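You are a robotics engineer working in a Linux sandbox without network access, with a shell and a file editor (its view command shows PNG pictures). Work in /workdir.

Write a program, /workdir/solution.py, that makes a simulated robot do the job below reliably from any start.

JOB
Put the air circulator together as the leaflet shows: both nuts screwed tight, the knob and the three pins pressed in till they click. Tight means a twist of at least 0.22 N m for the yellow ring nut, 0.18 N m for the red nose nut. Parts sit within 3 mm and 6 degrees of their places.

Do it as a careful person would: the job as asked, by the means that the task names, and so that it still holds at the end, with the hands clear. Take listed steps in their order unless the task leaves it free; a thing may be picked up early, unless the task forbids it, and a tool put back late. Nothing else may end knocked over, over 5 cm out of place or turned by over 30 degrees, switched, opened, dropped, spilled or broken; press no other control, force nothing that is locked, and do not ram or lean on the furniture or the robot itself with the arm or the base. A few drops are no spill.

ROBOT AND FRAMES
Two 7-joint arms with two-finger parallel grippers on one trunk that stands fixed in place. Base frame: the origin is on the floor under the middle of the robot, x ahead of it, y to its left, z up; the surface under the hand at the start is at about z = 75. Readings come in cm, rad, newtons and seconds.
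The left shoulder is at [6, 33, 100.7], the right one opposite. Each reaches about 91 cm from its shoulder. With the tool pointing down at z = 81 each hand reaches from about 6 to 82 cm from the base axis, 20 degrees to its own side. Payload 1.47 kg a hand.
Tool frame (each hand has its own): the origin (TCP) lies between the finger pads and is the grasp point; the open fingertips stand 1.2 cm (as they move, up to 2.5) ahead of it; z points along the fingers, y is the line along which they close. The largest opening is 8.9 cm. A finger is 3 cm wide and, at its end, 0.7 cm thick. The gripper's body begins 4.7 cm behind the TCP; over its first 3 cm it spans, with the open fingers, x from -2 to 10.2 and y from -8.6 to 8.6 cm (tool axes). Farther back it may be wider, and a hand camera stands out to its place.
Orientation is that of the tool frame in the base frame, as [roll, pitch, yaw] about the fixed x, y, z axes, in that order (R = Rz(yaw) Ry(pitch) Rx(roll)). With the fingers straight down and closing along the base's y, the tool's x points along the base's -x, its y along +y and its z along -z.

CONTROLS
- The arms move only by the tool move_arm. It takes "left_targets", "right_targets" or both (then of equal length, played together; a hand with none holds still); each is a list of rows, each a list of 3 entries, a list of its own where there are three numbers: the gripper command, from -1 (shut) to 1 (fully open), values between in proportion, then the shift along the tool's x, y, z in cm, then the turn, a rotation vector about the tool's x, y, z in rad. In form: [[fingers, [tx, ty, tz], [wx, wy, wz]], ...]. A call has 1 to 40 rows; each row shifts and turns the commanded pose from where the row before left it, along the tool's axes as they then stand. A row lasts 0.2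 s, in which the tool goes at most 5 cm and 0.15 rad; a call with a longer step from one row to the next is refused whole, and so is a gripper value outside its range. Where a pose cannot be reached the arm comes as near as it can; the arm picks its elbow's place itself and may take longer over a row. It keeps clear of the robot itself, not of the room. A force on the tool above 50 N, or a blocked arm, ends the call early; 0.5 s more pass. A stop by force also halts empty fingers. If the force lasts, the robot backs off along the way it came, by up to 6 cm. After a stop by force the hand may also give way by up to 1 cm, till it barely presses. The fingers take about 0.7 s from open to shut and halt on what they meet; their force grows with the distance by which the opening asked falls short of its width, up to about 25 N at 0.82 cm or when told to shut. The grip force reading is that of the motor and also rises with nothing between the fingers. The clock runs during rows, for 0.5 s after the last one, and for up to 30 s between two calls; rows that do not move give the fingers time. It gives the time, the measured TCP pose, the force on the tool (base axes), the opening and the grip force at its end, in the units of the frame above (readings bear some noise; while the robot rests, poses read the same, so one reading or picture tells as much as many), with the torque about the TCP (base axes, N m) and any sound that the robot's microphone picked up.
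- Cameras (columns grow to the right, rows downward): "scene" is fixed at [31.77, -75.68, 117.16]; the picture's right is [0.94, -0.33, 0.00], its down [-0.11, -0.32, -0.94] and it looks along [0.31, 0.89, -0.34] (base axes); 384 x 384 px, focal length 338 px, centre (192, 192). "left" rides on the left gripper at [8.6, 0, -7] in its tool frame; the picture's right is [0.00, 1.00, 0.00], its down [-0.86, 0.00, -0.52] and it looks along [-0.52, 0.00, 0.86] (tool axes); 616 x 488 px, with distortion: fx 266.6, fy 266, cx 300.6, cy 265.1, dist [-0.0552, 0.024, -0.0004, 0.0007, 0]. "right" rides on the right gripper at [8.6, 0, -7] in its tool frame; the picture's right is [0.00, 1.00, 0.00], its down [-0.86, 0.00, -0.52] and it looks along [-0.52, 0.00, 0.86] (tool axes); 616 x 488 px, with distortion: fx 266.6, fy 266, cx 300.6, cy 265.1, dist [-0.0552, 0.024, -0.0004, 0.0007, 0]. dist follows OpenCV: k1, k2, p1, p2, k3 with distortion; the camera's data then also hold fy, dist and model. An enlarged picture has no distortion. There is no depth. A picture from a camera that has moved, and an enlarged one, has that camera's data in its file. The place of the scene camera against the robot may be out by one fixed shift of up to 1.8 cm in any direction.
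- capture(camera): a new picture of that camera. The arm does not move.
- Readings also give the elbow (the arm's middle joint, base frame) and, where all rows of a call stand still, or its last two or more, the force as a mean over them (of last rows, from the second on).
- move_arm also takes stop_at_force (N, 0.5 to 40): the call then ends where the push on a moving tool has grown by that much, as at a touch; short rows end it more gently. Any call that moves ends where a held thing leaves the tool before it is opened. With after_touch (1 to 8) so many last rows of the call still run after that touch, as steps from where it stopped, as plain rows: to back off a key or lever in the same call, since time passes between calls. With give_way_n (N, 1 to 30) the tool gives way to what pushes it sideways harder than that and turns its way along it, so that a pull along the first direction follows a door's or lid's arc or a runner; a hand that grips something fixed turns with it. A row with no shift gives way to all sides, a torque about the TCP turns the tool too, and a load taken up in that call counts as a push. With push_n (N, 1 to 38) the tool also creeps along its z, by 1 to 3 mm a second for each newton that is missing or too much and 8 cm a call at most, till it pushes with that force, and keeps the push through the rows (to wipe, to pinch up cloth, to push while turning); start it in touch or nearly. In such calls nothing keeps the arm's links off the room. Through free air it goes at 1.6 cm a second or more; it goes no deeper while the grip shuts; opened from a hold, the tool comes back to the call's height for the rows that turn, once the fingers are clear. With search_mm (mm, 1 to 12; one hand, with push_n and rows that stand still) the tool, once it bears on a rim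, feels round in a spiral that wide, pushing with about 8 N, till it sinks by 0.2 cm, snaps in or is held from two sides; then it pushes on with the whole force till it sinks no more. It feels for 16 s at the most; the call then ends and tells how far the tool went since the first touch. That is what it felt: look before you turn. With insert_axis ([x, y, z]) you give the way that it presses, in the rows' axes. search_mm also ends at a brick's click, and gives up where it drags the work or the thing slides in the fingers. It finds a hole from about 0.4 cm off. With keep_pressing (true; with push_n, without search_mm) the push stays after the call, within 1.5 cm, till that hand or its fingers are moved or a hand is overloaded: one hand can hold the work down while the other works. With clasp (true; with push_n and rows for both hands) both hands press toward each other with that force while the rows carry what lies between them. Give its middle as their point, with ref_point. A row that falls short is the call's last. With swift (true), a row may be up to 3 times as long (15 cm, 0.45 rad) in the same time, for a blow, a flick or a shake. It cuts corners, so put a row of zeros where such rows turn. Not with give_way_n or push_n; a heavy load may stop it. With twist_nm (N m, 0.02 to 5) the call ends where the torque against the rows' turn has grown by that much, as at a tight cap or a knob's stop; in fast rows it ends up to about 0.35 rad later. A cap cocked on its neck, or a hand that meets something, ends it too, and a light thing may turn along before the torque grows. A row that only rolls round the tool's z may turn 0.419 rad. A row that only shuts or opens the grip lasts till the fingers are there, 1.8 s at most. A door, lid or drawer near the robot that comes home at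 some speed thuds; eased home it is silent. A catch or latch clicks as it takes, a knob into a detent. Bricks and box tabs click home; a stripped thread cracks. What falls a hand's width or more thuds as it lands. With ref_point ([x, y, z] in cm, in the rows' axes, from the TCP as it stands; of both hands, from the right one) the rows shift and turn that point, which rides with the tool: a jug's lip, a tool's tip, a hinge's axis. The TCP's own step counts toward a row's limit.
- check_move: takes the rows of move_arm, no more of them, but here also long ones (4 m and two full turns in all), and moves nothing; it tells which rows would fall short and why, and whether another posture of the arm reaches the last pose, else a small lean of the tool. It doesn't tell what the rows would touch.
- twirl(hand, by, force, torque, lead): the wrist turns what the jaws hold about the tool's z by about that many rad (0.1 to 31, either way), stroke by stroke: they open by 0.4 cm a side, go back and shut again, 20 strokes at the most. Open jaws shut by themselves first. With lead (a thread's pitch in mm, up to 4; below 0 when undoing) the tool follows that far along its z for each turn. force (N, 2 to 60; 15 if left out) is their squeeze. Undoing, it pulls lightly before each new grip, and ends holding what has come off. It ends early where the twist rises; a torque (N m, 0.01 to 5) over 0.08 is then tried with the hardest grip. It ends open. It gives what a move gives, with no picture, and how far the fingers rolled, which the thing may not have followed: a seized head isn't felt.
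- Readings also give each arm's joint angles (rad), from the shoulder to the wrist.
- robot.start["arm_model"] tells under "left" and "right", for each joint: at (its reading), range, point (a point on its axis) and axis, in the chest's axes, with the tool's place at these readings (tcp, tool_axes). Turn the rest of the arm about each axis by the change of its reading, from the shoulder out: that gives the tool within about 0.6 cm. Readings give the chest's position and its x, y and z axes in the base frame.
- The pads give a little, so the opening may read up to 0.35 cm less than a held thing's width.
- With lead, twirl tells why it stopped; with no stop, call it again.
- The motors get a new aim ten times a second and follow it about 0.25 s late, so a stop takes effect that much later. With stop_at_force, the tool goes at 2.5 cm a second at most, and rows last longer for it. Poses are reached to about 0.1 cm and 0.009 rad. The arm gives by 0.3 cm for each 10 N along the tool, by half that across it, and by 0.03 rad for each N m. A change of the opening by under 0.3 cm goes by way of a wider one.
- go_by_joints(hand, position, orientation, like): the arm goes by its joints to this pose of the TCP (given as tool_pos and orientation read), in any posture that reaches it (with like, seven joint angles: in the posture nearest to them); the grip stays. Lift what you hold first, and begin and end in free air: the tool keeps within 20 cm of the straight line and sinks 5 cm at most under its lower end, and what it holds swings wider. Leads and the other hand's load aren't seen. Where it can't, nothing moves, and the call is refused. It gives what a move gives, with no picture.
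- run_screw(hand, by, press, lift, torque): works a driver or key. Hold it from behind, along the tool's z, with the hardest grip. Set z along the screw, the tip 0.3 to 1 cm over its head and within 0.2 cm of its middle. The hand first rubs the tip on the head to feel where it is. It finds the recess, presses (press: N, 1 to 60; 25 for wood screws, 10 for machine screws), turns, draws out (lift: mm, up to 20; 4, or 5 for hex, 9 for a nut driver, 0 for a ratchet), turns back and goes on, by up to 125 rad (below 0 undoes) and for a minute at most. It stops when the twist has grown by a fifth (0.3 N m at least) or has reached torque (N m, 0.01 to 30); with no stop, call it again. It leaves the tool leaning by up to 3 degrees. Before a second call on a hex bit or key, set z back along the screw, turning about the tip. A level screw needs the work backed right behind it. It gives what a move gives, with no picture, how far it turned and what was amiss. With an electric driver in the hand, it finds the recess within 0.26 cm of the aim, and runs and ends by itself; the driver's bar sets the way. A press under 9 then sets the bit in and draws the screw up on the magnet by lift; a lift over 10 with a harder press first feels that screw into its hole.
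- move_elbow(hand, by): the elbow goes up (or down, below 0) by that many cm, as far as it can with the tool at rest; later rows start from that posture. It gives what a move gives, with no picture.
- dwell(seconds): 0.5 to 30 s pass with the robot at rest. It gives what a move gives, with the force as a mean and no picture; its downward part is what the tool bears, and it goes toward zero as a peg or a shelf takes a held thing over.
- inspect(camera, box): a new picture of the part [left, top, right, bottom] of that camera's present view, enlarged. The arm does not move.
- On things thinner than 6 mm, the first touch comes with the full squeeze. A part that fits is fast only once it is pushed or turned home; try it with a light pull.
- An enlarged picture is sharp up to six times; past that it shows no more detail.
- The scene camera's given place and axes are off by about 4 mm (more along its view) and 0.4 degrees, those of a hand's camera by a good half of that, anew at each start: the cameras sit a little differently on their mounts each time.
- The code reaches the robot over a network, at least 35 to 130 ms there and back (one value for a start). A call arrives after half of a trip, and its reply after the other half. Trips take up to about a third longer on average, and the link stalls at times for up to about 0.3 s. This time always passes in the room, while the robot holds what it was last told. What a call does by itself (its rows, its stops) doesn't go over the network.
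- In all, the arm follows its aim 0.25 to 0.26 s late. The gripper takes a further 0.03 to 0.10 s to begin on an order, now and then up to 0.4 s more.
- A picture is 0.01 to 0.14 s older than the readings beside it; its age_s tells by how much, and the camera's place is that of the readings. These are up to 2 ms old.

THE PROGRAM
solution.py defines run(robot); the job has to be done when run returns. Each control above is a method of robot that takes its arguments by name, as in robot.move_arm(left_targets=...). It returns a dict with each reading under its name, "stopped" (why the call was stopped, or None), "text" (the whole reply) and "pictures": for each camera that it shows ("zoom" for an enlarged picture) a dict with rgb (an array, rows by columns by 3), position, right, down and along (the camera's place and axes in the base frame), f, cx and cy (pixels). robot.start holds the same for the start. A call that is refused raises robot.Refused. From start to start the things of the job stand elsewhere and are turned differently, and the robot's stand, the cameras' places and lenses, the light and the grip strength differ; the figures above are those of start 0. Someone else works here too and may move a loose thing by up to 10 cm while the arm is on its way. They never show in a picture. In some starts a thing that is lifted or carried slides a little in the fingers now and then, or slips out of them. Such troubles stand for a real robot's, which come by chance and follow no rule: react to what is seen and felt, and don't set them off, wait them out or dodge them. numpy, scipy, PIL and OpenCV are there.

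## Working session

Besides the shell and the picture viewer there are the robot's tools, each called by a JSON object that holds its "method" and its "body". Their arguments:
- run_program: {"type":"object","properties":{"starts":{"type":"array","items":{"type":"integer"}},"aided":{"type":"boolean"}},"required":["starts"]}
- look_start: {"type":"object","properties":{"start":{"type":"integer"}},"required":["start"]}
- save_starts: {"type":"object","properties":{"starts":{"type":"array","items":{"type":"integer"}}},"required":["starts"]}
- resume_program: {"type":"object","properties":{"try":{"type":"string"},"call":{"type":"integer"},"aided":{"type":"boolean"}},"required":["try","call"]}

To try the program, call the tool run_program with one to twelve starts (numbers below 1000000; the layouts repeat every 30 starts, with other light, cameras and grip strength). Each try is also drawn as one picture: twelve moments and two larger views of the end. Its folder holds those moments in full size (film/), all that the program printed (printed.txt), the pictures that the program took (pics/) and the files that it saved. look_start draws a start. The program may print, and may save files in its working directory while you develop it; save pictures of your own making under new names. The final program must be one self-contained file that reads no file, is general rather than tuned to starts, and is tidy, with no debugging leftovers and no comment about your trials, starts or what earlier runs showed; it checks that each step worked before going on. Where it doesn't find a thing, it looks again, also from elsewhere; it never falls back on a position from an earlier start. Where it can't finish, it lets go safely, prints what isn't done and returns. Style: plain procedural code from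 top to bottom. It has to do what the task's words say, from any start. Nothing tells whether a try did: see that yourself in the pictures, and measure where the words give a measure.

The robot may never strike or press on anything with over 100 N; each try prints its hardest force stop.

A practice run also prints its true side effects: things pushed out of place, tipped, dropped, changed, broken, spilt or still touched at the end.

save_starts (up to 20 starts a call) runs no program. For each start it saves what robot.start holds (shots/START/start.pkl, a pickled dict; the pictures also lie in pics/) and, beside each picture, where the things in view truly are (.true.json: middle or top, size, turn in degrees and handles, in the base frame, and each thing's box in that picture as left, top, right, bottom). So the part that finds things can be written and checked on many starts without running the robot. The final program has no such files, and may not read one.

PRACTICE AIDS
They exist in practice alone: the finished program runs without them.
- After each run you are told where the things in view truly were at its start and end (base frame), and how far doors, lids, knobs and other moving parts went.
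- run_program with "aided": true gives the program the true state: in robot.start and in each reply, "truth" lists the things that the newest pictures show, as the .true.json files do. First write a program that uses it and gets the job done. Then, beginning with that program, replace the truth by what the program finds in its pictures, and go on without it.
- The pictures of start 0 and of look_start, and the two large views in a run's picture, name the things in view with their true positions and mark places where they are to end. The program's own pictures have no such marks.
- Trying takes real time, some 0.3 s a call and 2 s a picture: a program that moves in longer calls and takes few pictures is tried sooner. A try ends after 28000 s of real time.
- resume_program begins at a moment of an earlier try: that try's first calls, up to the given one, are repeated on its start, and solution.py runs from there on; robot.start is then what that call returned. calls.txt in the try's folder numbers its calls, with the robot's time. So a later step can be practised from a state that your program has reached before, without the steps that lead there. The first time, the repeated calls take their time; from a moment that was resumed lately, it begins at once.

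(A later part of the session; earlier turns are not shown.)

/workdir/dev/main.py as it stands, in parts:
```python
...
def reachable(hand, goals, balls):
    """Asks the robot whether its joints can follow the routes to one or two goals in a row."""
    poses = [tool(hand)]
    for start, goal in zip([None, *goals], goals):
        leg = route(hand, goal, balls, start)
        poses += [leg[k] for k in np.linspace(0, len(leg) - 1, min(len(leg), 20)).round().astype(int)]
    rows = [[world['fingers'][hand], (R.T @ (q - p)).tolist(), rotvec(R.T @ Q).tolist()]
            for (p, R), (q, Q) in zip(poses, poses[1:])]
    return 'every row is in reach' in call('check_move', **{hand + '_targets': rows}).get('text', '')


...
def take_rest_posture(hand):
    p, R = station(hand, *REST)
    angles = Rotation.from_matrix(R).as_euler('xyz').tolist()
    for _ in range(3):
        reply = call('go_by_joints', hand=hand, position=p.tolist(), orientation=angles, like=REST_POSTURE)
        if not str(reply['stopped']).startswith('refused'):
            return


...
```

```bash
cd /workdir; sed -n 1188,1345p solution.py; sed -n 1420,1540p solution.py
```

```text
def load_of(name, held):
    size = PARTS[name]['size']
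    return [(*carry(held, size * UP), size)]


def measure_in_hand(hand, name, held):
    """The pose of the part in the tool frame, in case it slid, or None if it isn't seen there."""
    pose = compose(tool(hand), held)
    size = PARTS[name]['size']
    view = close_view(hand, carry(pose, MODELS[name]['middle'] * UP), 3 if name == 'impeller' else size + 1.4)
    side = pose[1].T @ tool(hand)[1][:, 1]
    square = yawed(np.arctan2(-side[0], side[1]) * (name not in GUARDS))
    spread = [0.25, 0.25, 0.25, 0.06, 0.06, 0.03] if name in GUARDS else [0.2, 0.03, 0.2, 0.015, 0.05, 0]
    for wide in (1, 3):
        (p, R), score = fit(name, (pose[0], pose[1] @ square), [view], wide * np.array(spread), 0.6 * wide)
        if score > 0.4:
            R, sight = R @ square.T, unit(p - view['eye'])
            if name not in GUARDS and norm(p - pose[0]) < 0.4 and norm(rotvec(R @ pose[1].T)) < 0.07:
                # It hasn't slid, so the grip tells its distance and tilt better than one picture does.
                p, R = p - 0.7 * sight * ((p - pose[0]) @ sight), turn(rotvec(R @ pose[1].T) / 2) @ pose[1]
            return compose(inverse(tool(hand)), (p, R))
    return None


def sight_collar(hand, held):
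    """The pose of the rear guard in the tool frame, measured against the collar of the shaft that its hub surrounds."""
    view = close_view(hand, carry(world['base'], MODELS['collar']['middle'] * UP), 4.5)
    (seen, _), collar_score = fit('collar', world['base'], [view], [0.2, 0.2, 0, 0, 0, 0], 0.5)
    view['eye'] = view['eye'] + world['base'][0] - seen
    pose = compose(tool(hand), held)
    (p, _), score = fit('rear guard', pose, [view], [0.2, 0.2, 0.12, 0.01, 0.01, 0], 0.5)
    return compose(inverse(tool(hand)), (p, pose[1])) if min(score, collar_score) > 0.35 else held


def pick_up(hand, name, pose, grip):
    """Takes the part and lifts it a little; gives its pose in the tool frame, or None with the hand empty and clear."""
    part = PARTS[name]
    p, R = compose(pose, grip)
    away = 3.5 * unit(UP - R[2, 1] * R[:, 1])
    make_way(hand)
    set_fingers(hand, part['width'] + 1.8)
    if not travel(hand, (p + away, R)):
        return None
    view = close_view(hand, carry(pose, MODELS[name]['middle'] * UP), 3 if name == 'impeller' else part['size'] + 1.4)
    seen, score = fit(name, pose, [view], [*0.15 - 0.13 * pose[1][2] ** 2, 0.003, 0.003, 0.005 * (name in GUARDS)], 0.5)
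    if score < 0.35:
        return None
    pose = np.r_[seen[0][:2], pose[0][2]], pose[1]
    goal = compose(pose, grip)
    if settle(hand, (goal[0] + away, R), within=0.15):
        settle(hand, goal, within=0.1)
    if norm(tool(hand)[0] - goal[0]) < 0.4:
        work_fingers(hand, 0)
        if holds(hand, part['width']):
            held = inverse(grip)[0] + [1, 0, 1] * (carry(inverse(tool(hand)), pose[0]) - inverse(grip)[0]), grip[1].T
            if feel(hand, 1.5 * UP, 9) and holds(hand, part['width']):
                return held
    let_go(hand, part['width'] + 1.8, away)
    return None


def let_go(hand, width, away):
    work_fingers(hand, width)
    feel(hand, away, 12)


def press(hand, force, search):
    down = (-tool(hand)[1].T @ UP).tolist()
    options = dict(search_mm=search) if search else {}
    play(hand, [(ZERO, ZERO)] * 5, push_n=force, insert_axis=down, **options)


def bring_over(hand, name, held, seat, hover):
    """Carries the part to that height over the seat and measures it there; gives its pose in the hand, or None."""
    if not travel(hand, compose(raised(seat, hover), inverse(held)), load_of(name, held)):
        return None
    return measure_in_hand(hand, name, held) if holds(hand, PARTS[name]['width']) else None


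def height_over(hand, held, seat):
    return carry(tool(hand), held[0])[2] - seat[0][2]


def insert(hand, name, held, seat):
    """Fits the held part to its seat by touch. Tells whether it went home; if not, it is lifted clear again."""
    part = PARTS[name]
    for attempt in range(3):
        held = bring_over(hand, name, held, seat, part['hover'])
        if not held:
            return False
        heard = world['clicks']
        entry = seat[0] + np.r_[world['chance'].normal(size=2) * 0.06 * attempt, part['entry'] + 0.35], seat[1]
        free = settle(hand, compose(entry, inverse(held)), held[0])
        if free and name == 'rear guard':
            held = sight_collar(hand, held)
            free = settle(hand, compose(entry, inverse(held)), held[0])
        touched = not (free and feel(hand, -(height_over(hand, held, seat) + 0.7) * UP, 3))
        for search in part['searches'] if touched else ():
            left, clicked = height_over(hand, held, seat), world['clicks'] > heard
            if left < part['entry'] + 0.3 and (left > 0.25 or 'snaps' in part and not clicked):
                press(hand, part['push'], 0 if clicked else search)
        left, caught = height_over(hand, held, seat), world['clicks'] > heard or 'snaps' not in part
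        if touched and caught and holds(hand, part['width']) and left < part['slack']:
            return True
        feel(hand, (part['hover'] - left) * UP, 12)
    return False


def set_down(hand, name, held, spot):
    """Leaves the held part on the board in this pose, turned as suits the arm; if it lies, best top to the robot."""
    part = PARTS[name]
    turned = yawed(SPINS) @ spot[1]
    poses = compose((spot[0] + 0.5 * UP, turned), inverse(held))
    balls = gripper(part['width'] + 0.9)
    cost = grip_cost(hand, poses, balls, 2.5) + turned[:, 0, 2]
    if holds(hand, part['width']):
        spins = [k for k in np.argsort(cost) if np.isfinite(cost[k])]
        spot = spot[0], next((turned[k] for k in spins if reachable(hand, [(poses[0][k], poses[1][k])], balls)),
                             turned[spins[0]] if spins else compose(tool(hand), held)[1])
        held = bring_over(hand, name, held, spot, 3) or held
    if holds(hand, part['width']):
        settle(hand, compose(raised(spot, 0.6), inverse(held)), held[0], within=0.2)
        feel(hand, -(height_over(hand, held, spot) + 1.5) * UP, 2)
        world['put down'] = [carry(compose(tool(hand), held), MODELS[name]['middle'] * UP)]
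    let_go(hand, part['width'] + 1.8, 4 * UP)


def draw_clear(name, pose):
    """Pinches a small part that is in a tight place, in whatever way it lies, and leaves it a little further out."""
    width = pinch_opening(name)
    middle = carry(pose, MODELS[name]['middle'] * UP)
    world['tried'].append((pose[0], ZERO))
    for hand, pinch, back in plan_pinches(name, pose)[:12]:
        over = raised(pinch, PINCH_LIFT)
        outside = over[0] + back, over[1]
        make_way(hand)
        if reachable(hand, [outside], gripper(width)):
            break
    else:
        return
    set_fingers(hand, width)
    if not travel(hand, outside):
        return
    if settle(hand, outside, within=0.15) and settle(hand, over, within=0.15):
        settle(hand, pinch, within=0.15)
    if norm(tool(hand)[0] - pinch[0]) < 0.4:
        work_fingers(hand, 0)
        feel(hand, PINCH_LIFT * UP, 9)
    feel(hand, outside[0] - tool(hand)[0], 12)
    if world['fingers'][hand] == -1 and reading(hand, 'grip_width') > 0.3:
        feel(hand, (world['level'] - middle[2] - PINCH_LIFT - 1) * UP, 2)
        world['put down'] = [middle + tool(hand)[0] - pinch[0]]
    let_go(hand, width, outside[0] + UP - tool(hand)[0])


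def move_aside(name, pose):
    """Puts a part on a clear spot, where either hand can take it, as nearly upright as one grip allows."""
    part = PARTS[name]
    return look_at_fan() is not None


# ---------------------------------------------------------------- the job

def inspect_seat(name, ear, firm):
    """Gives the pose of the part on its seat, or None if it isn't there, and whether it sits. If so, it is noted."""
    part = PARTS[name]
    ball = seat_of(name, ear)[0] + MODELS[name]['middle'] * UP, min(part['size'], 2.3) + 2
    views = view_fan(False) if name in GUARDS else look_at_fan(ball)
    if not views:
        return None, False
    seat = raised(seat_of(name, ear), -part.get('thread', 0))
    if name in GUARDS:
        (p, R), score = fit_guard(name, ball[0], views[-1])
    else:
        (p, R), score = fit(name, seat, views[-1], [0.15, 0.15, 0.5, 0.08, 0.08, 0], 1.2)
    if score < (0.35 if firm else 0.52):
        aslant = find_aslant(name, ball[0], views[0])
        if name in GUARDS and not aslant:
            look_at_fan()
        return aslant, False
    sits = (firm and -0.5 < p[2] - seat[0][2] < (0.5 if 'snaps' in part else 0.33) and norm((p - seat[0])[:2]) < 0.5
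            and tilt(R) < (0.025 if name in GUARDS else 0.12)
            and abs(heading(seat[1].T @ R)) < (0.025 if name == 'front guard' else 0.06))
    if sits:
        if name == 'rear guard':
            world['base'] = np.r_[p[:2], world['level']], world['base'][1]
        world['fitted'].append((name, compose(inverse(world['base']), (np.r_[p[:2], seat[0][2]], yawed(heading(R))))))
    return (p, R), sits


def take_to_seat(name, ear, pose):
    """Takes the part from this pose to its seat; tells whether it went home, or None if it was never on its way."""
    part = PARTS[name]
    failures = sum(norm(place - pose[0]) < 2 for place, _ in world['tried'])
    if name in SMALL and tilt(pose[1]) > 0.6 and failures % 3 == 2:
        draw_clear(name, pose)
        return None
    plan = (name == 'pin' or tilt(pose[1]) < 0.6) and plan_move(name, pose, [seat_of(name, ear)], *fitting_grips(name))
    if not plan:
        move_aside(name, pose)
        return None
    hand, grip, seat = plan
    held = pick_up(hand, name, pose, grip)
    if not held:
        return None
    home = insert(hand, name, held, seat)
    if home:
        let_go(hand, part['width'] + 0.9, part['hover'] * UP)
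    else:
        set_down(hand, name, held, free_spot(name))
    return home


def fit_part(name, ear):
    """One step of the leaflet; tells whether the part is seen to sit."""
    nut = 'twist' in PARTS[name]
    pose, home, threaded = None, False, False
    world['tried'], world['put down'], world['clicks'] = [], [], 0
    for attempt in range(ATTEMPTS):
        seat = seat_of(name, ear)
        if not threaded:
            pose = pose or find_part(name, seat[0], attempt)
            if pose and tilt(pose[1]) > 0.6 and world['to do'] == STEPS[-2:]:
                # A pin that has fallen over is easier to bring to a near ear, so the far one waits.
                world['to do'].reverse()
                name, ear = world['to do'][0]
                seat = seat_of(name, ear)
            outcome = pose and take_to_seat(name, ear, pose)
            if outcome is None and pose and not home:
                pose = None
                continue
            home = home if outcome is None else outcome
        world['loose'].append((name, seat[0]))
        firm = (home or threaded) and tighten(name, seat) if nut else home or world['clicks'] > 0
        pose, sits = inspect_seat(name, ear, firm)
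        world['loose'] = [thing for thing in world['loose'] if thing[1] is not seat[0]]
        if sits:
            return True
        threaded = nut and pose is not None and tilt(pose[1]) < 0.12 and pose[0][2] < seat[0][2] + 0.3
    return False


def get_bearings():
    """Rests both arms, calibrates their cameras and finds the board and the base; tells whether that worked."""
    for hand in SIDES:
        take_rest_posture(hand)
    views = survey(SURVEY)
    for hand in SIDES:
        calibrate(hand, [view for view in views if view['hand'] == hand])
    for again in (False, True):
        views += survey(SECOND_SURVEY) if again else []
        base = chart_room(views) and chart_base(views)
        if base:
            world['base'] = base
            chart_parts(views)
            return look_at_fan() is not None
    return False


def run(robot):
    start = robot.start
    world.clear()
    world.update({
        'robot': robot, 'readings': start, 'chance': np.random.default_rng(0),
        'shoulders': {hand: np.add(start['chest position'], start['arm_model'][hand]['point'][0]) for hand in SIDES},
        'fingers': dict.fromkeys(SIDES, 1.), 'mount error': dict.fromkeys(SIDES, (ZERO, UPRIGHT)), 'cameras': {},
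        'green': {}, 'level': 75 + BOARD_THICKNESS, 'clicks': 0, 'tried': [], 'put down': [], 'loose': [], 'fitted': [],
        'to do': list(STEPS)})
    ready = get_bearings()
    while ready and world['to do'] and fit_part(*world['to do'][0]):
        name, _ = world['to do'].pop(0)
        if name == 'knob':
            ready = draw_fan_nearer()
    if 'base' in world:
        park(*SIDES)
    if world['to do']:
        print('Not fitted:', ', '.join(name for name, _ in world['to do']))
    else:
        print('The air circulator is assembled.')
```

```bash
cd /workdir; ls runs/042_start1009/pics | tr '\n' ' '; echo; for s in 1006 1012 1015 1024 1027; do echo == $s; awk '{printf "%s:%s ", $1, $4}' runs/042_start$s/calls.txt | sed 's/move_arm/m/g; s/inspect/i/g; s/capture/CAP/g; s/go_by_joints/gj/g; s/check_move/ck/g'; echo; done
```

```text
000_left.json 000_left.png 000_right.json 000_right.png 000_scene.json 000_scene.png 005_left.json 005_left.png 007_left.json 007_left.png 010_left.json 010_left.png 012_right.json 012_right.png 014_right.json 014_right.png 017_right.json 017_right.png 020_zoom.json 020_zoom.png 022_zoom.json 022_zoom.png 025_left.json 025_left.png 026_right.json 026_right.png 029_zoom.json 029_zoom.png 031_zoom.json 031_zoom.png 035_zoom.json 035_zoom.png 041_zoom.json 041_zoom.png 053_zoom.json 053_zoom.png 054_zoom.json 054_zoom.png 056_zoom.json 056_zoom.png 057_zoom.json 057_zoom.png 061_left.json 061_left.png 062_right.json 062_right.png 065_zoom.json 065_zoom.png 067_zoom.json 067_zoom.png 071_zoom.json 071_zoom.png 078_zoom.json 078_zoom.png 087_zoom.json 087_zoom.png 095_zoom.json 095_zoom.png 097_zoom.json 097_zoom.png 101_left.json 101_left.png 102_right.json 102_right.png 105_zoom.json 105_zoom.png 107_zoom.json 107_zoom.png 111_zoom.json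 111_zoom.png 117_zoom.json 117_zoom.png 131_zoom.json 131_zoom.png 150_zoom.json 150_zoom.png 151_zoom.json 151_zoom.png 153_zoom.json 153_zoom.png 154_zoom.json 154_zoom.png 157_left.json 157_left.png 158_right.json 158_right.png 160_zoom.json 160_zoom.png 162_zoom.json 162_zoom.png 165_zoom.json 165_zoom.png 171_zoom.json 171_zoom.png 184_zoom.json 184_zoom.png 185_zoom.json 185_zoom.png 187_zoom.json 187_zoom.png 188_zoom.json 188_zoom.png 191_left.json 191_left.png 192_right.json 192_right.png 194_zoom.json 194_zoom.png 196_zoom.json 196_zoom.png 202_zoom.json 202_zoom.png 205_left.json 205_left.png 206_right.json 206_right.png 208_zoom.json 208_zoom.png 210_zoom.json 210_zoom.png 216_zoom.json 216_zoom.png 222_zoom.json 222_zoom.png 230_zoom.json 230_zoom.png 244_zoom.json 244_zoom.png 245_zoom.json 245_zoom.png 248_zoom.json 248_zoom.png 249_zoom.json 249_zoom.png 252_left.json 252_left.png 253_right.json 253_right.png 255_zoom.json 255_zoom.png 257_zoom.json 257_zoom.png 260_zoom.json 260_zoom.png 267_zoom.json 267_zoom.png 276_zoom.json 276_zoom.png 278_zoom.json 278_zoom.png 280_left.json 280_left.png 281_right.json 281_right.png 283_zoom.json 283_zoom.png 286_zoom.json 286_zoom.png 291_zoom.json 291_zoom.png 297_zoom.json 297_zoom.png 306_zoom.json 306_zoom.png 307_zoom.json 307_zoom.png 310_zoom.json 310_zoom.png 311_zoom.json 311_zoom.png 314_left.json 314_left.png 315_right.json 315_right.png 317_zoom.json 317_zoom.png 319_zoom.json 319_zoom.png 323_zoom.json 323_zoom.png 330_zoom.json 330_zoom.png 338_zoom.json 338_zoom.png 339_zoom.json 339_zoom.png 341_zoom.json 341_zoom.png 342_zoom.json 342_zoom.png 345_left.json 345_left.png 346_right.json 346_right.png 348_zoom.json 348_zoom.png 350_zoom.json 350_zoom.png 353_zoom.json 353_zoom.png 359_zoom.json 359_zoom.png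 371_zoom.json 371_zoom.png 372_zoom.json 372_zoom.png 374_zoom.json 374_zoom.png 375_zoom.json 375_zoom.png 
== 1006
1:gj 2:gj 3:m 4:CAP 5:m 6:CAP 7:m 8:CAP 9:m 10:CAP 11:m 12:CAP 13:m 14:CAP 15:m 16:i 17:m 18:i 19:m 20:gj 21:CAP 22:CAP 23:m 24:i 25:m 26:i 27:ck 28:m 29:i 30:m 31:m 32:m 33:m 34:i 35:m 36:m 37:m 38:m 39:m 40:m 41:m 42:m 43:i 44:i 45:m 46:i 47:i 48:m 49:gj 50:CAP 51:CAP 52:m 53:i 54:m 55:i 56:ck 57:m 58:i 59:m 60:m 61:m 62:m 63:m 64:i 65:m 66:m 67:m 68:m 69:m 70:m 71:m 72:i 73:m 74:m 75:m 76:m 77:i 78:m 79:m 80:m 81:m 82:i 83:m 84:m 85:m 86:m 87:i 88:m 89:m 90:i 91:m 92:m 93:m 94:m 95:m 96:m 97:i 98:m 99:i 100:ck 101:m 102:i 103:m 104:m 105:m 106:m 107:m 108:i 109:m 110:m 111:m 112:m 113:i 114:m 115:m 116:m 117:m 118:i 119:m 120:i 121:m 122:gj 123:CAP 124:CAP 125:m 126:i 127:m 128:i 129:ck 130:m 131:i 132:m 133:m 134:m 135:m 136:m 137:i 138:m 139:m 140:m 141:m 142:m 143:m 144:m 145:m 146:m 147:i 148:m 149:m 150:m 151:m 152:m 153:m 154:twirl 155:m 156:twirl 157:m 158:twirl 159:m 160:m 161:m 162:i 163:i 164:m 165:i 166:i 167:m 168:CAP 169:CAP 170:m 171:i 172:m 173:i 174:m 175:gj 176:ck 177:m 178:i 179:m 180:m 181:m 182:m 183:m 184:i 185:m 186:m 187:m 188:m 189:m 190:m 191:m 192:i 193:i 194:m 195:i 196:i 197:m 198:CAP 199:CAP 200:m 201:i 202:m 203:i 204:ck 205:m 206:i 207:m 208:m 209:m 210:m 211:i 212:m 213:m 214:m 215:m 216:m 217:m 218:m 219:i 220:m 221:m 222:m 223:twirl 224:m 225:m 226:twirl 227:m 228:twirl 229:m 230:m 231:m 232:i 233:i 234:m 235:i 236:i 237:m 238:CAP 239:CAP 240:m 241:i 242:m 243:i 244:ck 245:m 246:i 247:m 248:m 249:m 250:m 251:i 252:m 253:m 254:m 255:m 256:m 257:m 258:i 259:m 260:i 261:m 262:CAP 263:CAP 264:m 265:i 266:m 267:i 268:ck 269:m 270:i 271:m 272:m 273:m 274:m 275:m 276:i 277:m 278:m 279:m 280:m 281:m 282:m 283:m 284:i 285:i 286:m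 287:i 288:i 289:m 290:CAP 291:CAP 292:m 293:i 294:m 295:i 296:ck 297:m 298:i 299:m 300:m 301:m 302:m 303:m 304:m 305:m 306:i 307:m 308:m 309:m 310:m 311:m 312:m 313:m 314:m 315:m 316:m 317:i 318:i 319:m 320:i 321:i 322:m 323:gj 324:CAP 325:CAP 326:m 327:i 328:m 329:i 330:ck 331:m 332:i 333:m 334:m 335:m 336:m 337:m 338:m 339:i 340:m 341:m 342:m 343:m 344:m 345:m 346:m 347:m 348:m 349:m 350:i 351:i 352:m 353:i 354:i 355:m 
== 1012
1:gj 2:gj 3:m 4:CAP 5:m 6:CAP 7:m 8:CAP 9:m 10:CAP 11:m 12:CAP 13:m 14:CAP 15:m 16:i 17:m 18:i 19:m 20:CAP 21:CAP 22:m 23:i 24:m 25:i 26:ck 27:m 28:i 29:m 30:m 31:m 32:m 33:m 34:i 35:m 36:m 37:m 38:m 39:m 40:m 41:m 42:m 43:i 44:i 45:m 46:i 47:i 48:m 49:m 50:m 51:m 52:m 53:m 54:m 55:i 56:m 57:i 58:m 59:gj 60:CAP 61:CAP 62:m 63:i 64:m 65:i 66:ck 67:m 68:i 69:m 70:m 71:m 72:m 73:m 74:i 75:m 76:m 77:m 78:m 79:m 80:m 81:m 82:i 83:m 84:m 85:m 86:m 87:m 88:i 89:m 90:m 91:m 92:m 93:m 94:m 95:m 96:i 97:m 98:m 99:m 100:m 101:m 102:m 103:m 104:m 105:m 106:m 107:m 108:i 109:m 110:i 111:m 112:CAP 113:CAP 114:m 115:i 116:m 117:i 118:ck 119:m 120:i 121:m 122:m 123:m 124:m 125:m 126:m 127:i 128:m 129:m 130:m 131:m 132:m 133:m 134:m 135:m 136:m 137:i 138:m 139:m 140:m 141:twirl 142:m 143:twirl 144:twirl 145:m 146:m 147:m 148:i 149:i 150:m 151:i 152:i 153:m 154:gj 155:CAP 156:CAP 157:m 158:i 159:m 160:i 161:ck 162:m 163:i 164:m 165:m 166:m 167:m 168:m 169:i 170:m 171:m 172:m 173:m 174:m 175:m 176:m 177:m 178:m 179:m 180:m 181:m 182:m 183:i 184:i 185:m 186:i 187:i 188:m 189:gj 190:CAP 191:CAP 192:m 193:i 194:m 195:i 196:m 197:gj 198:ck 199:m 200:i 201:m 202:m 203:m 204:m 205:m 206:m 207:i 208:m 209:m 210:m 211:m 212:m 213:m 214:m 215:i 216:m 217:m 218:m 219:m 220:twirl 221:m 222:twirl 223:twirl 224:m 225:m 226:m 227:i 228:i 229:m 230:i 231:i 232:m 233:gj 234:CAP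 235:CAP 236:m 237:i 238:m 239:i 240:ck 241:m 242:i 243:m 244:m 245:m 246:m 247:i 248:m 249:m 250:m 251:m 252:m 253:m 254:m 255:gj 256:m 257:m 258:i 259:m 260:i 261:m 262:gj 263:CAP 264:CAP 265:m 266:i 267:m 268:i 269:ck 270:m 271:i 272:m 273:m 274:m 275:m 276:m 277:m 278:i 279:m 280:m 281:m 282:m 283:m 284:m 285:m 286:m 287:i 288:i 289:m 290:i 291:i 292:m 293:CAP 294:CAP 295:m 296:i 297:m 298:i 299:m 300:gj 301:ck 302:m 303:i 304:m 305:m 306:CAP 307:CAP 308:m 309:i 310:m 311:i 312:m 313:gj 314:ck 315:m 316:i 317:m 318:m 319:m 320:m 321:i 322:m 323:m 324:m 325:m 326:m 327:m 328:m 329:m 330:i 331:i 332:m 333:i 334:i 335:m 336:gj 337:CAP 338:CAP 339:m 340:i 341:m 342:i 343:ck 344:m 345:i 346:m 347:m 348:m 349:m 350:m 351:m 352:i 353:m 354:m 355:m 356:m 357:m 358:m 359:m 360:m 361:i 362:i 363:m 364:i 365:i 366:m 
== 1015
1:gj 2:gj 3:m 4:CAP 5:m 6:CAP 7:m 8:CAP 9:m 10:CAP 11:m 12:CAP 13:m 14:CAP 15:m 16:i 17:m 18:i 19:m 20:CAP 21:CAP 22:m 23:i 24:m 25:i 26:m 27:gj 28:ck 29:m 30:i 31:m 32:m 33:m 34:m 35:m 36:i 37:m 38:m 39:m 40:m 41:m 42:m 43:m 44:m 45:m 46:m 47:m 48:i 49:i 50:m 51:i 52:i 53:m 54:CAP 55:CAP 56:m 57:i 58:m 59:i 60:ck 61:m 62:i 63:m 64:m 65:m 66:m 67:m 68:m 69:i 70:m 71:m 72:m 73:m 74:m 75:m 76:m 77:i 78:m 79:m 80:m 81:m 82:m 83:m 84:m 85:m 86:m 87:i 88:m 89:i 90:m 91:gj 92:CAP 93:CAP 94:m 95:i 96:m 97:i 98:ck 99:m 100:i 101:m 102:m 103:m 104:m 105:m 106:m 107:i 108:m 109:m 110:m 111:m 112:m 113:m 114:m 115:m 116:m 117:m 118:m 119:i 120:m 121:m 122:twirl 123:m 124:twirl 125:m 126:twirl 127:m 128:m 129:m 130:i 131:i 132:m 133:i 134:i 135:m 136:CAP 137:CAP 138:m 139:i 140:m 141:i 142:ck 143:m 144:i 145:m 146:m 147:CAP 148:CAP 149:m 150:i 151:m 152:i 153:ck 154:m 155:i 156:m 157:m 158:m 159:m 160:m 161:i 162:m 163:m 164:m 165:m 166:m 167:m 168:m 169:i 170:i 171:m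 172:i 173:i 174:m 175:gj 176:CAP 177:CAP 178:m 179:i 180:m 181:i 182:m 183:gj 184:ck 185:m 186:i 187:m 188:m 189:m 190:m 191:m 192:i 193:m 194:m 195:m 196:m 197:m 198:m 199:m 200:m 201:i 202:m 203:m 204:m 205:m 206:m 207:m 208:m 209:twirl 210:m 211:m 212:twirl 213:twirl 214:m 215:m 216:m 217:i 218:i 219:m 220:i 221:i 222:m 223:gj 224:CAP 225:CAP 226:m 227:i 228:m 229:i 230:ck 231:m 232:i 233:m 234:m 235:m 236:m 237:m 238:i 239:m 240:m 241:m 242:m 243:m 244:m 245:m 246:m 247:m 248:m 249:m 250:gj 251:m 252:m 253:i 254:m 255:i 256:m 257:CAP 258:CAP 259:m 260:i 261:m 262:i 263:ck 264:m 265:i 266:m 267:m 268:m 269:m 270:m 271:m 272:m 273:i 274:m 275:m 276:m 277:m 278:m 279:m 280:i 281:i 282:m 283:i 284:i 285:m 286:CAP 287:CAP 288:m 289:i 290:m 291:i 292:m 293:gj 294:ck 295:m 296:i 297:m 298:m 299:m 300:m 301:m 302:m 303:i 304:m 305:m 306:m 307:m 308:m 309:m 310:m 311:i 312:i 313:m 314:i 315:i 316:m 317:CAP 318:CAP 319:m 320:i 321:m 322:i 323:ck 324:m 325:i 326:m 327:m 328:m 329:m 330:m 331:m 332:m 333:m 334:m 335:m 336:ck 337:ck 338:ck 339:ck 340:ck 341:ck 342:ck 343:ck 344:ck 345:ck 346:ck 347:ck 348:ck 349:ck 350:ck 351:ck 352:ck 353:ck 354:ck 355:m 356:m 357:m 358:m 359:i 360:m 361:m 362:m 363:m 364:m 365:m 366:gj 367:m 368:m 369:i 370:i 371:m 372:i 373:i 374:m 375:gj 376:CAP 377:CAP 378:m 379:i 380:m 381:i 382:m 383:ck 384:m 385:i 386:m 387:m 388:m 389:m 390:m 391:i 392:m 393:m 394:m 395:m 396:m 397:m 398:i 399:i 400:m 401:i 402:i 403:m 
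== 1024
1:gj 2:gj 3:m 4:CAP 5:m 6:CAP 7:m 8:CAP 9:m 10:CAP 11:m 12:CAP 13:m 14:CAP 15:m 16:m 17:i 18:m 19:i 20:m 21:CAP 22:CAP 23:m 24:i 25:m 26:i 27:ck 28:m 29:gj 30:ck 31:m 32:i 33:m 34:m 35:m 36:m 37:m 38:i 39:m 40:m 41:m 42:m 43:m 44:m 45:m 46:i 47:i 48:m 49:i 50:i 51:m 52:m 53:m 54:m 55:m 56:m 57:m 58:i 59:m 60:i 61:m 62:CAP 63:CAP 64:m 65:i 66:m 67:i 68:ck 69:m 70:i 71:m 72:m 73:m 74:m 75:m 76:m 77:i 78:m 79:m 80:m 81:m 82:m 83:m 84:m 85:i 86:m 87:m 88:m 89:m 90:m 91:m 92:m 93:m 94:i 95:m 96:i 97:m 98:gj 99:CAP 100:CAP 101:m 102:i 103:m 104:i 105:ck 106:m 107:i 108:m 109:m 110:m 111:m 112:m 113:m 114:i 115:m 116:m 117:m 118:m 119:m 120:m 121:i 122:m 123:m 124:m 125:twirl 126:twirl 127:m 128:m 129:twirl 130:m 131:m 132:m 133:i 134:i 135:m 136:i 137:i 138:m 139:gj 140:CAP 141:CAP 142:m 143:i 144:m 145:i 146:ck 147:m 148:i 149:m 150:gj 151:m 152:CAP 153:CAP 154:m 155:i 156:m 157:i 158:ck 159:m 160:i 161:m 162:m 163:m 164:m 165:m 166:i 167:m 168:m 169:m 170:m 171:m 172:m 173:m 174:m 175:m 176:m 177:m 178:m 179:m 180:i 181:i 182:m 183:i 184:i 185:m 186:CAP 187:CAP 188:m 189:i 190:m 191:i 192:m 193:gj 194:ck 195:m 196:i 197:m 198:m 199:m 200:m 201:m 202:i 203:m 204:m 205:m 206:m 207:m 208:m 209:m 210:m 211:m 212:i 213:m 214:m 215:twirl 216:twirl 217:m 218:twirl 219:m 220:m 221:m 222:i 223:i 224:m 225:i 226:i 227:m 228:CAP 229:CAP 230:m 231:i 232:m 233:i 234:ck 235:m 236:i 237:m 238:m 239:m 240:m 241:m 242:m 243:m 244:i 245:m 246:m 247:m 248:m 249:m 250:m 251:gj 252:m 253:m 254:i 255:m 256:i 257:m 258:gj 259:CAP 260:CAP 261:m 262:i 263:m 264:i 265:m 266:gj 267:ck 268:m 269:i 270:m 271:m 272:m 273:m 274:m 275:m 276:i 277:m 278:m 279:m 280:m 281:m 282:m 283:m 284:m 285:m 286:m 287:m 288:m 289:i 290:i 291:m 292:i 293:i 294:m 295:gj 296:CAP 297:CAP 298:m 299:i 300:m 301:i 302:m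 303:gj 304:ck 305:m 306:i 307:m 308:m 309:m 310:m 311:m 312:m 313:i 314:m 315:m 316:m 317:m 318:m 319:m 320:m 321:m 322:m 323:m 324:m 325:m 326:i 327:i 328:m 329:i 330:i 331:m 332:gj 333:CAP 334:CAP 335:m 336:i 337:m 338:i 339:ck 340:m 341:i 342:m 343:m 344:m 345:m 346:m 347:m 348:m 349:i 350:m 351:m 352:m 353:m 354:m 355:m 356:m 357:m 358:m 359:m 360:m 361:m 362:m 363:m 364:i 365:i 366:m 367:i 368:i 369:m 370:gj 
== 1027
1:gj 2:gj 3:m 4:CAP 5:m 6:CAP 7:m 8:CAP 9:m 10:CAP 11:m 12:CAP 13:m 14:CAP 15:m 16:i 17:m 18:i 19:m 20:CAP 21:CAP 22:m 23:i 24:m 25:i 26:ck 27:m 28:i 29:m 30:m 31:m 32:m 33:m 34:m 35:m 36:i 37:m 38:m 39:m 40:m 41:m 42:m 43:m 44:m 45:m 46:m 47:m 48:m 49:gj 50:m 51:m 52:i 53:i 54:m 55:i 56:i 57:m 58:gj 59:CAP 60:CAP 61:m 62:i 63:m 64:i 65:ck 66:m 67:i 68:m 69:gj 70:m 71:CAP 72:CAP 73:m 74:i 75:m 76:i 77:ck 78:m 79:i 80:m 81:m 82:m 83:m 84:m 85:m 86:m 87:i 88:m 89:m 90:m 91:m 92:m 93:m 94:i 95:m 96:m 97:m 98:m 99:m 100:m 101:i 102:m 103:i 104:m 105:gj 106:CAP 107:CAP 108:m 109:i 110:m 111:i 112:ck 113:m 114:i 115:m 116:m 117:m 118:m 119:i 120:m 121:m 122:m 123:m 124:m 125:m 126:m 127:m 128:m 129:m 130:m 131:m 132:i 133:m 134:m 135:m 136:m 137:m 138:m 139:m 140:twirl 141:twirl 142:twirl 143:m 144:m 145:m 146:i 147:i 148:m 149:i 150:i 151:m 152:gj 153:CAP 154:CAP 155:m 156:i 157:m 158:i 159:ck 160:m 161:i 162:m 163:m 164:m 165:m 166:m 167:m 168:i 169:m 170:m 171:m 172:m 173:m 174:m 175:m 176:i 177:i 178:m 179:i 180:i 181:m 182:CAP 183:CAP 184:m 185:i 186:m 187:i 188:ck 189:m 190:i 191:m 192:m 193:m 194:m 195:m 196:m 197:m 198:i 199:m 200:m 201:m 202:m 203:m 204:m 205:m 206:m 207:m 208:gj 209:m 210:m 211:i 212:m 213:m 214:m 215:m 216:m 217:m 218:twirl 219:twirl 220:twirl 221:m 222:m 223:m 224:i 225:i 226:m 227:i 228:i 229:m 230:gj 231:CAP 232:CAP 233:m 234:i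 235:m 236:i 237:ck 238:m 239:i 240:m 241:m 242:m 243:m 244:m 245:m 246:m 247:i 248:m 249:m 250:m 251:m 252:m 253:m 254:m 255:m 256:m 257:m 258:i 259:m 260:i 261:m 262:CAP 263:CAP 264:m 265:i 266:m 267:i 268:ck 269:m 270:i 271:m 272:m 273:m 274:m 275:m 276:i 277:m 278:m 279:m 280:m 281:m 282:m 283:m 284:m 285:m 286:i 287:i 288:m 289:i 290:i 291:m 292:gj 293:CAP 294:CAP 295:m 296:i 297:m 298:i 299:m 300:gj 301:ck 302:m 303:i 304:m 305:m 306:m 307:m 308:m 309:i 310:m 311:m 312:m 313:m 314:m 315:m 316:m 317:m 318:m 319:m 320:m 321:i 322:i 323:m 324:i 325:i 326:m 327:CAP 328:CAP 329:m 330:i 331:m 332:i 333:ck 334:m 335:i 336:m 337:m 338:m 339:m 340:m 341:i 342:m 343:m 344:m 345:m 346:m 347:m 348:m 349:m 350:m 351:m 352:m 353:m 354:m 355:m 356:i 357:i 358:m 359:i 360:i 361:m 362:gj 
```

```bash
cd /workdir; cat > dev/retry_sheet.py <<'EOF'
import sys, glob, os
from PIL import Image, ImageDraw
def pics(start, lo, hi):
    d = f'runs/042_start{start}'
    out, n = [], 0
    for row in open(d + '/calls.txt'):
        f = row.split()
        if f[3] == 'check_move':
            continue
        n += 1
        if lo <= int(f[0]) <= hi:
            out += [(f'{start} call {f[0]} {os.path.basename(p)}', p) for p in sorted(glob.glob(f'{d}/pics/{n:03d}_*.png'))]
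    return out
def sheet(rows, name, w=300):
    cols = max(map(len, rows))
    S = Image.new('RGB', (cols * w, len(rows) * (w + 14)), 'white')
    D = ImageDraw.Draw(S)
    for r, row in enumerate(rows):
        for c, (t, p) in enumerate(row):
            im = Image.open(p).convert('RGB'); im.thumbnail((w, w))
            S.paste(im, (c * w, r * (w + 14) + 14)); D.text((c * w + 2, r * (w + 14) + 1), t, fill='black')
    S.save(name)
z = lambda L: [x for x in L if 'zoom' in x[1]]
sheet([z(pics(1009, 163, 185)), z(pics(1012, 295, 317)), z(pics(1015, 138, 156)), z(pics(1024, 142, 161)), z(pics(1027, 61, 80))], 'dev/retry_a.png', 250)
a = z(pics(1006, 52, 121)); b = pics(1015, 319, 403)
sheet([a[:5], a[5:10], a[10:]], 'dev/retry_b.png', 320)
sheet([b[:6], b[6:12], b[12:]], 'dev/retry_c.png', 300)
EOF
python3 dev/retry_sheet.py; sed -n 317,403p runs/042_start1015/calls.txt | tr '\n' ';'
```

```text
317 858.3 s capture;318 858.4 s capture;319 862.6 s move_arm;320 862.8 s inspect;321 867.1 s move_arm;322 867.2 s inspect;323 867.8 s check_move;324 871.4 s move_arm;325 871.6 s inspect;326 872.4 s move_arm;327 873.3 s move_arm;328 875.5 s move_arm;329 876.5 s move_arm;330 877.9 s move_arm;331 880.0 s move_arm;332 881.1 s move_arm;333 885.0 s move_arm;334 889.3 s move_arm;335 890.4 s move_arm;336 890.6 s check_move;337 890.7 s check_move;338 890.8 s check_move;339 890.9 s check_move;340 891.0 s check_move;341 891.1 s check_move;342 891.3 s check_move;343 891.4 s check_move;344 891.5 s check_move;345 891.6 s check_move;346 891.8 s check_move;347 891.9 s check_move;348 892.0 s check_move;349 892.1 s check_move;350 892.2 s check_move;351 892.3 s check_move;352 892.5 s check_move;353 892.6 s check_move;354 892.7 s check_move;355 893.9 s move_arm;356 895.1 s move_arm;357 899.3 s move_arm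;358 905.1 s move_arm;359 905.2 s inspect;360 907.6 s move_arm;361 908.5 s move_arm;362 909.8 s move_arm;363 910.8 s move_arm;364 913.6 s move_arm;365 918.5 s move_arm;366 923.2 s go_by_joints;367 924.4 s move_arm;368 927.8 s move_arm;369 927.9 s inspect;370 928.1 s inspect;371 930.3 s move_arm;372 930.4 s inspect;373 930.5 s inspect;374 934.6 s move_arm;375 936.0 s go_by_joints;376 936.1 s capture;377 936.3 s capture;378 941.4 s move_arm;379 941.5 s inspect;380 945.8 s move_arm;381 945.9 s inspect;382 952.1 s move_arm;383 952.2 s check_move;384 957.4 s move_arm;385 957.5 s inspect;386 958.4 s move_arm;387 960.6 s move_arm;388 961.8 s move_arm;389 963.3 s move_arm;390 967.4 s move_arm;391 967.5 s inspect;392 969.0 s move_arm;393 970.2 s move_arm;394 974.1 s move_arm;395 975.1 s move_arm;396 977.3 s move_arm;397 982.5 s move_arm;398 982.6 s inspect;399 982.8 s inspect;400 985.0 s move_arm;401 985.1 s inspect;402 985.3 s inspect;403 989.3 s move_arm;
```

View /workdir/dev/retry_a.png

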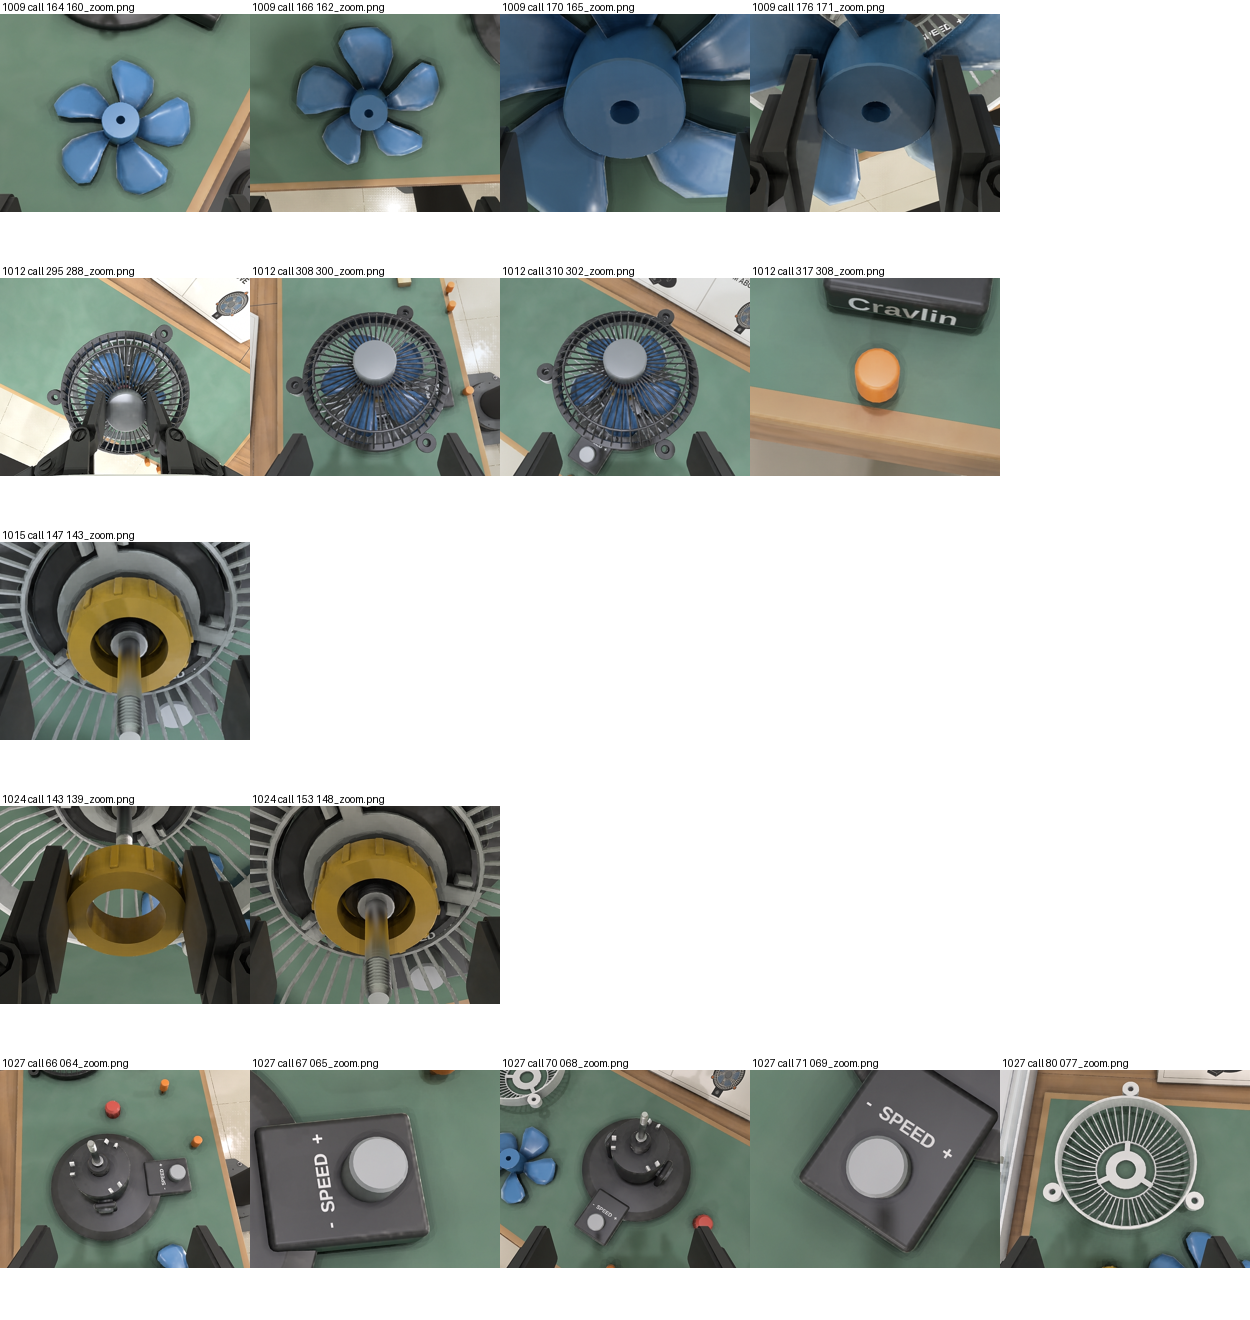

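```bash
cd /workdir; python3 - <<'EOF'
import re
s = open('dev/retry_sheet.py').read()
a, b = s.index('def pics'), s.index('def sheet')
s = s[:a] + '''def pics(start, lo, hi):
    d = f'runs/042_start{start}'
    calls = [int(r.split()[0]) for r in open(d + '/calls.txt') if r.split()[3] == 'inspect']
    zooms = sorted(glob.glob(f'{d}/pics/*_zoom.png'))
    print(start, len(calls), len(zooms))
    return [(f'{start} call {c} {os.path.basename(p)}', p) for c, p in zip(calls, zooms) if lo <= c <= hi]
''' + s[b:]
open('dev/retry_sheet.py', 'w').write(s)
EOF
python3 dev/retry_sheet.py
```

```text
1009 76 76
1012 80 80
1015 84 84
1024 78 78
1027 76 76
1006 82 82
1015 84 84
```

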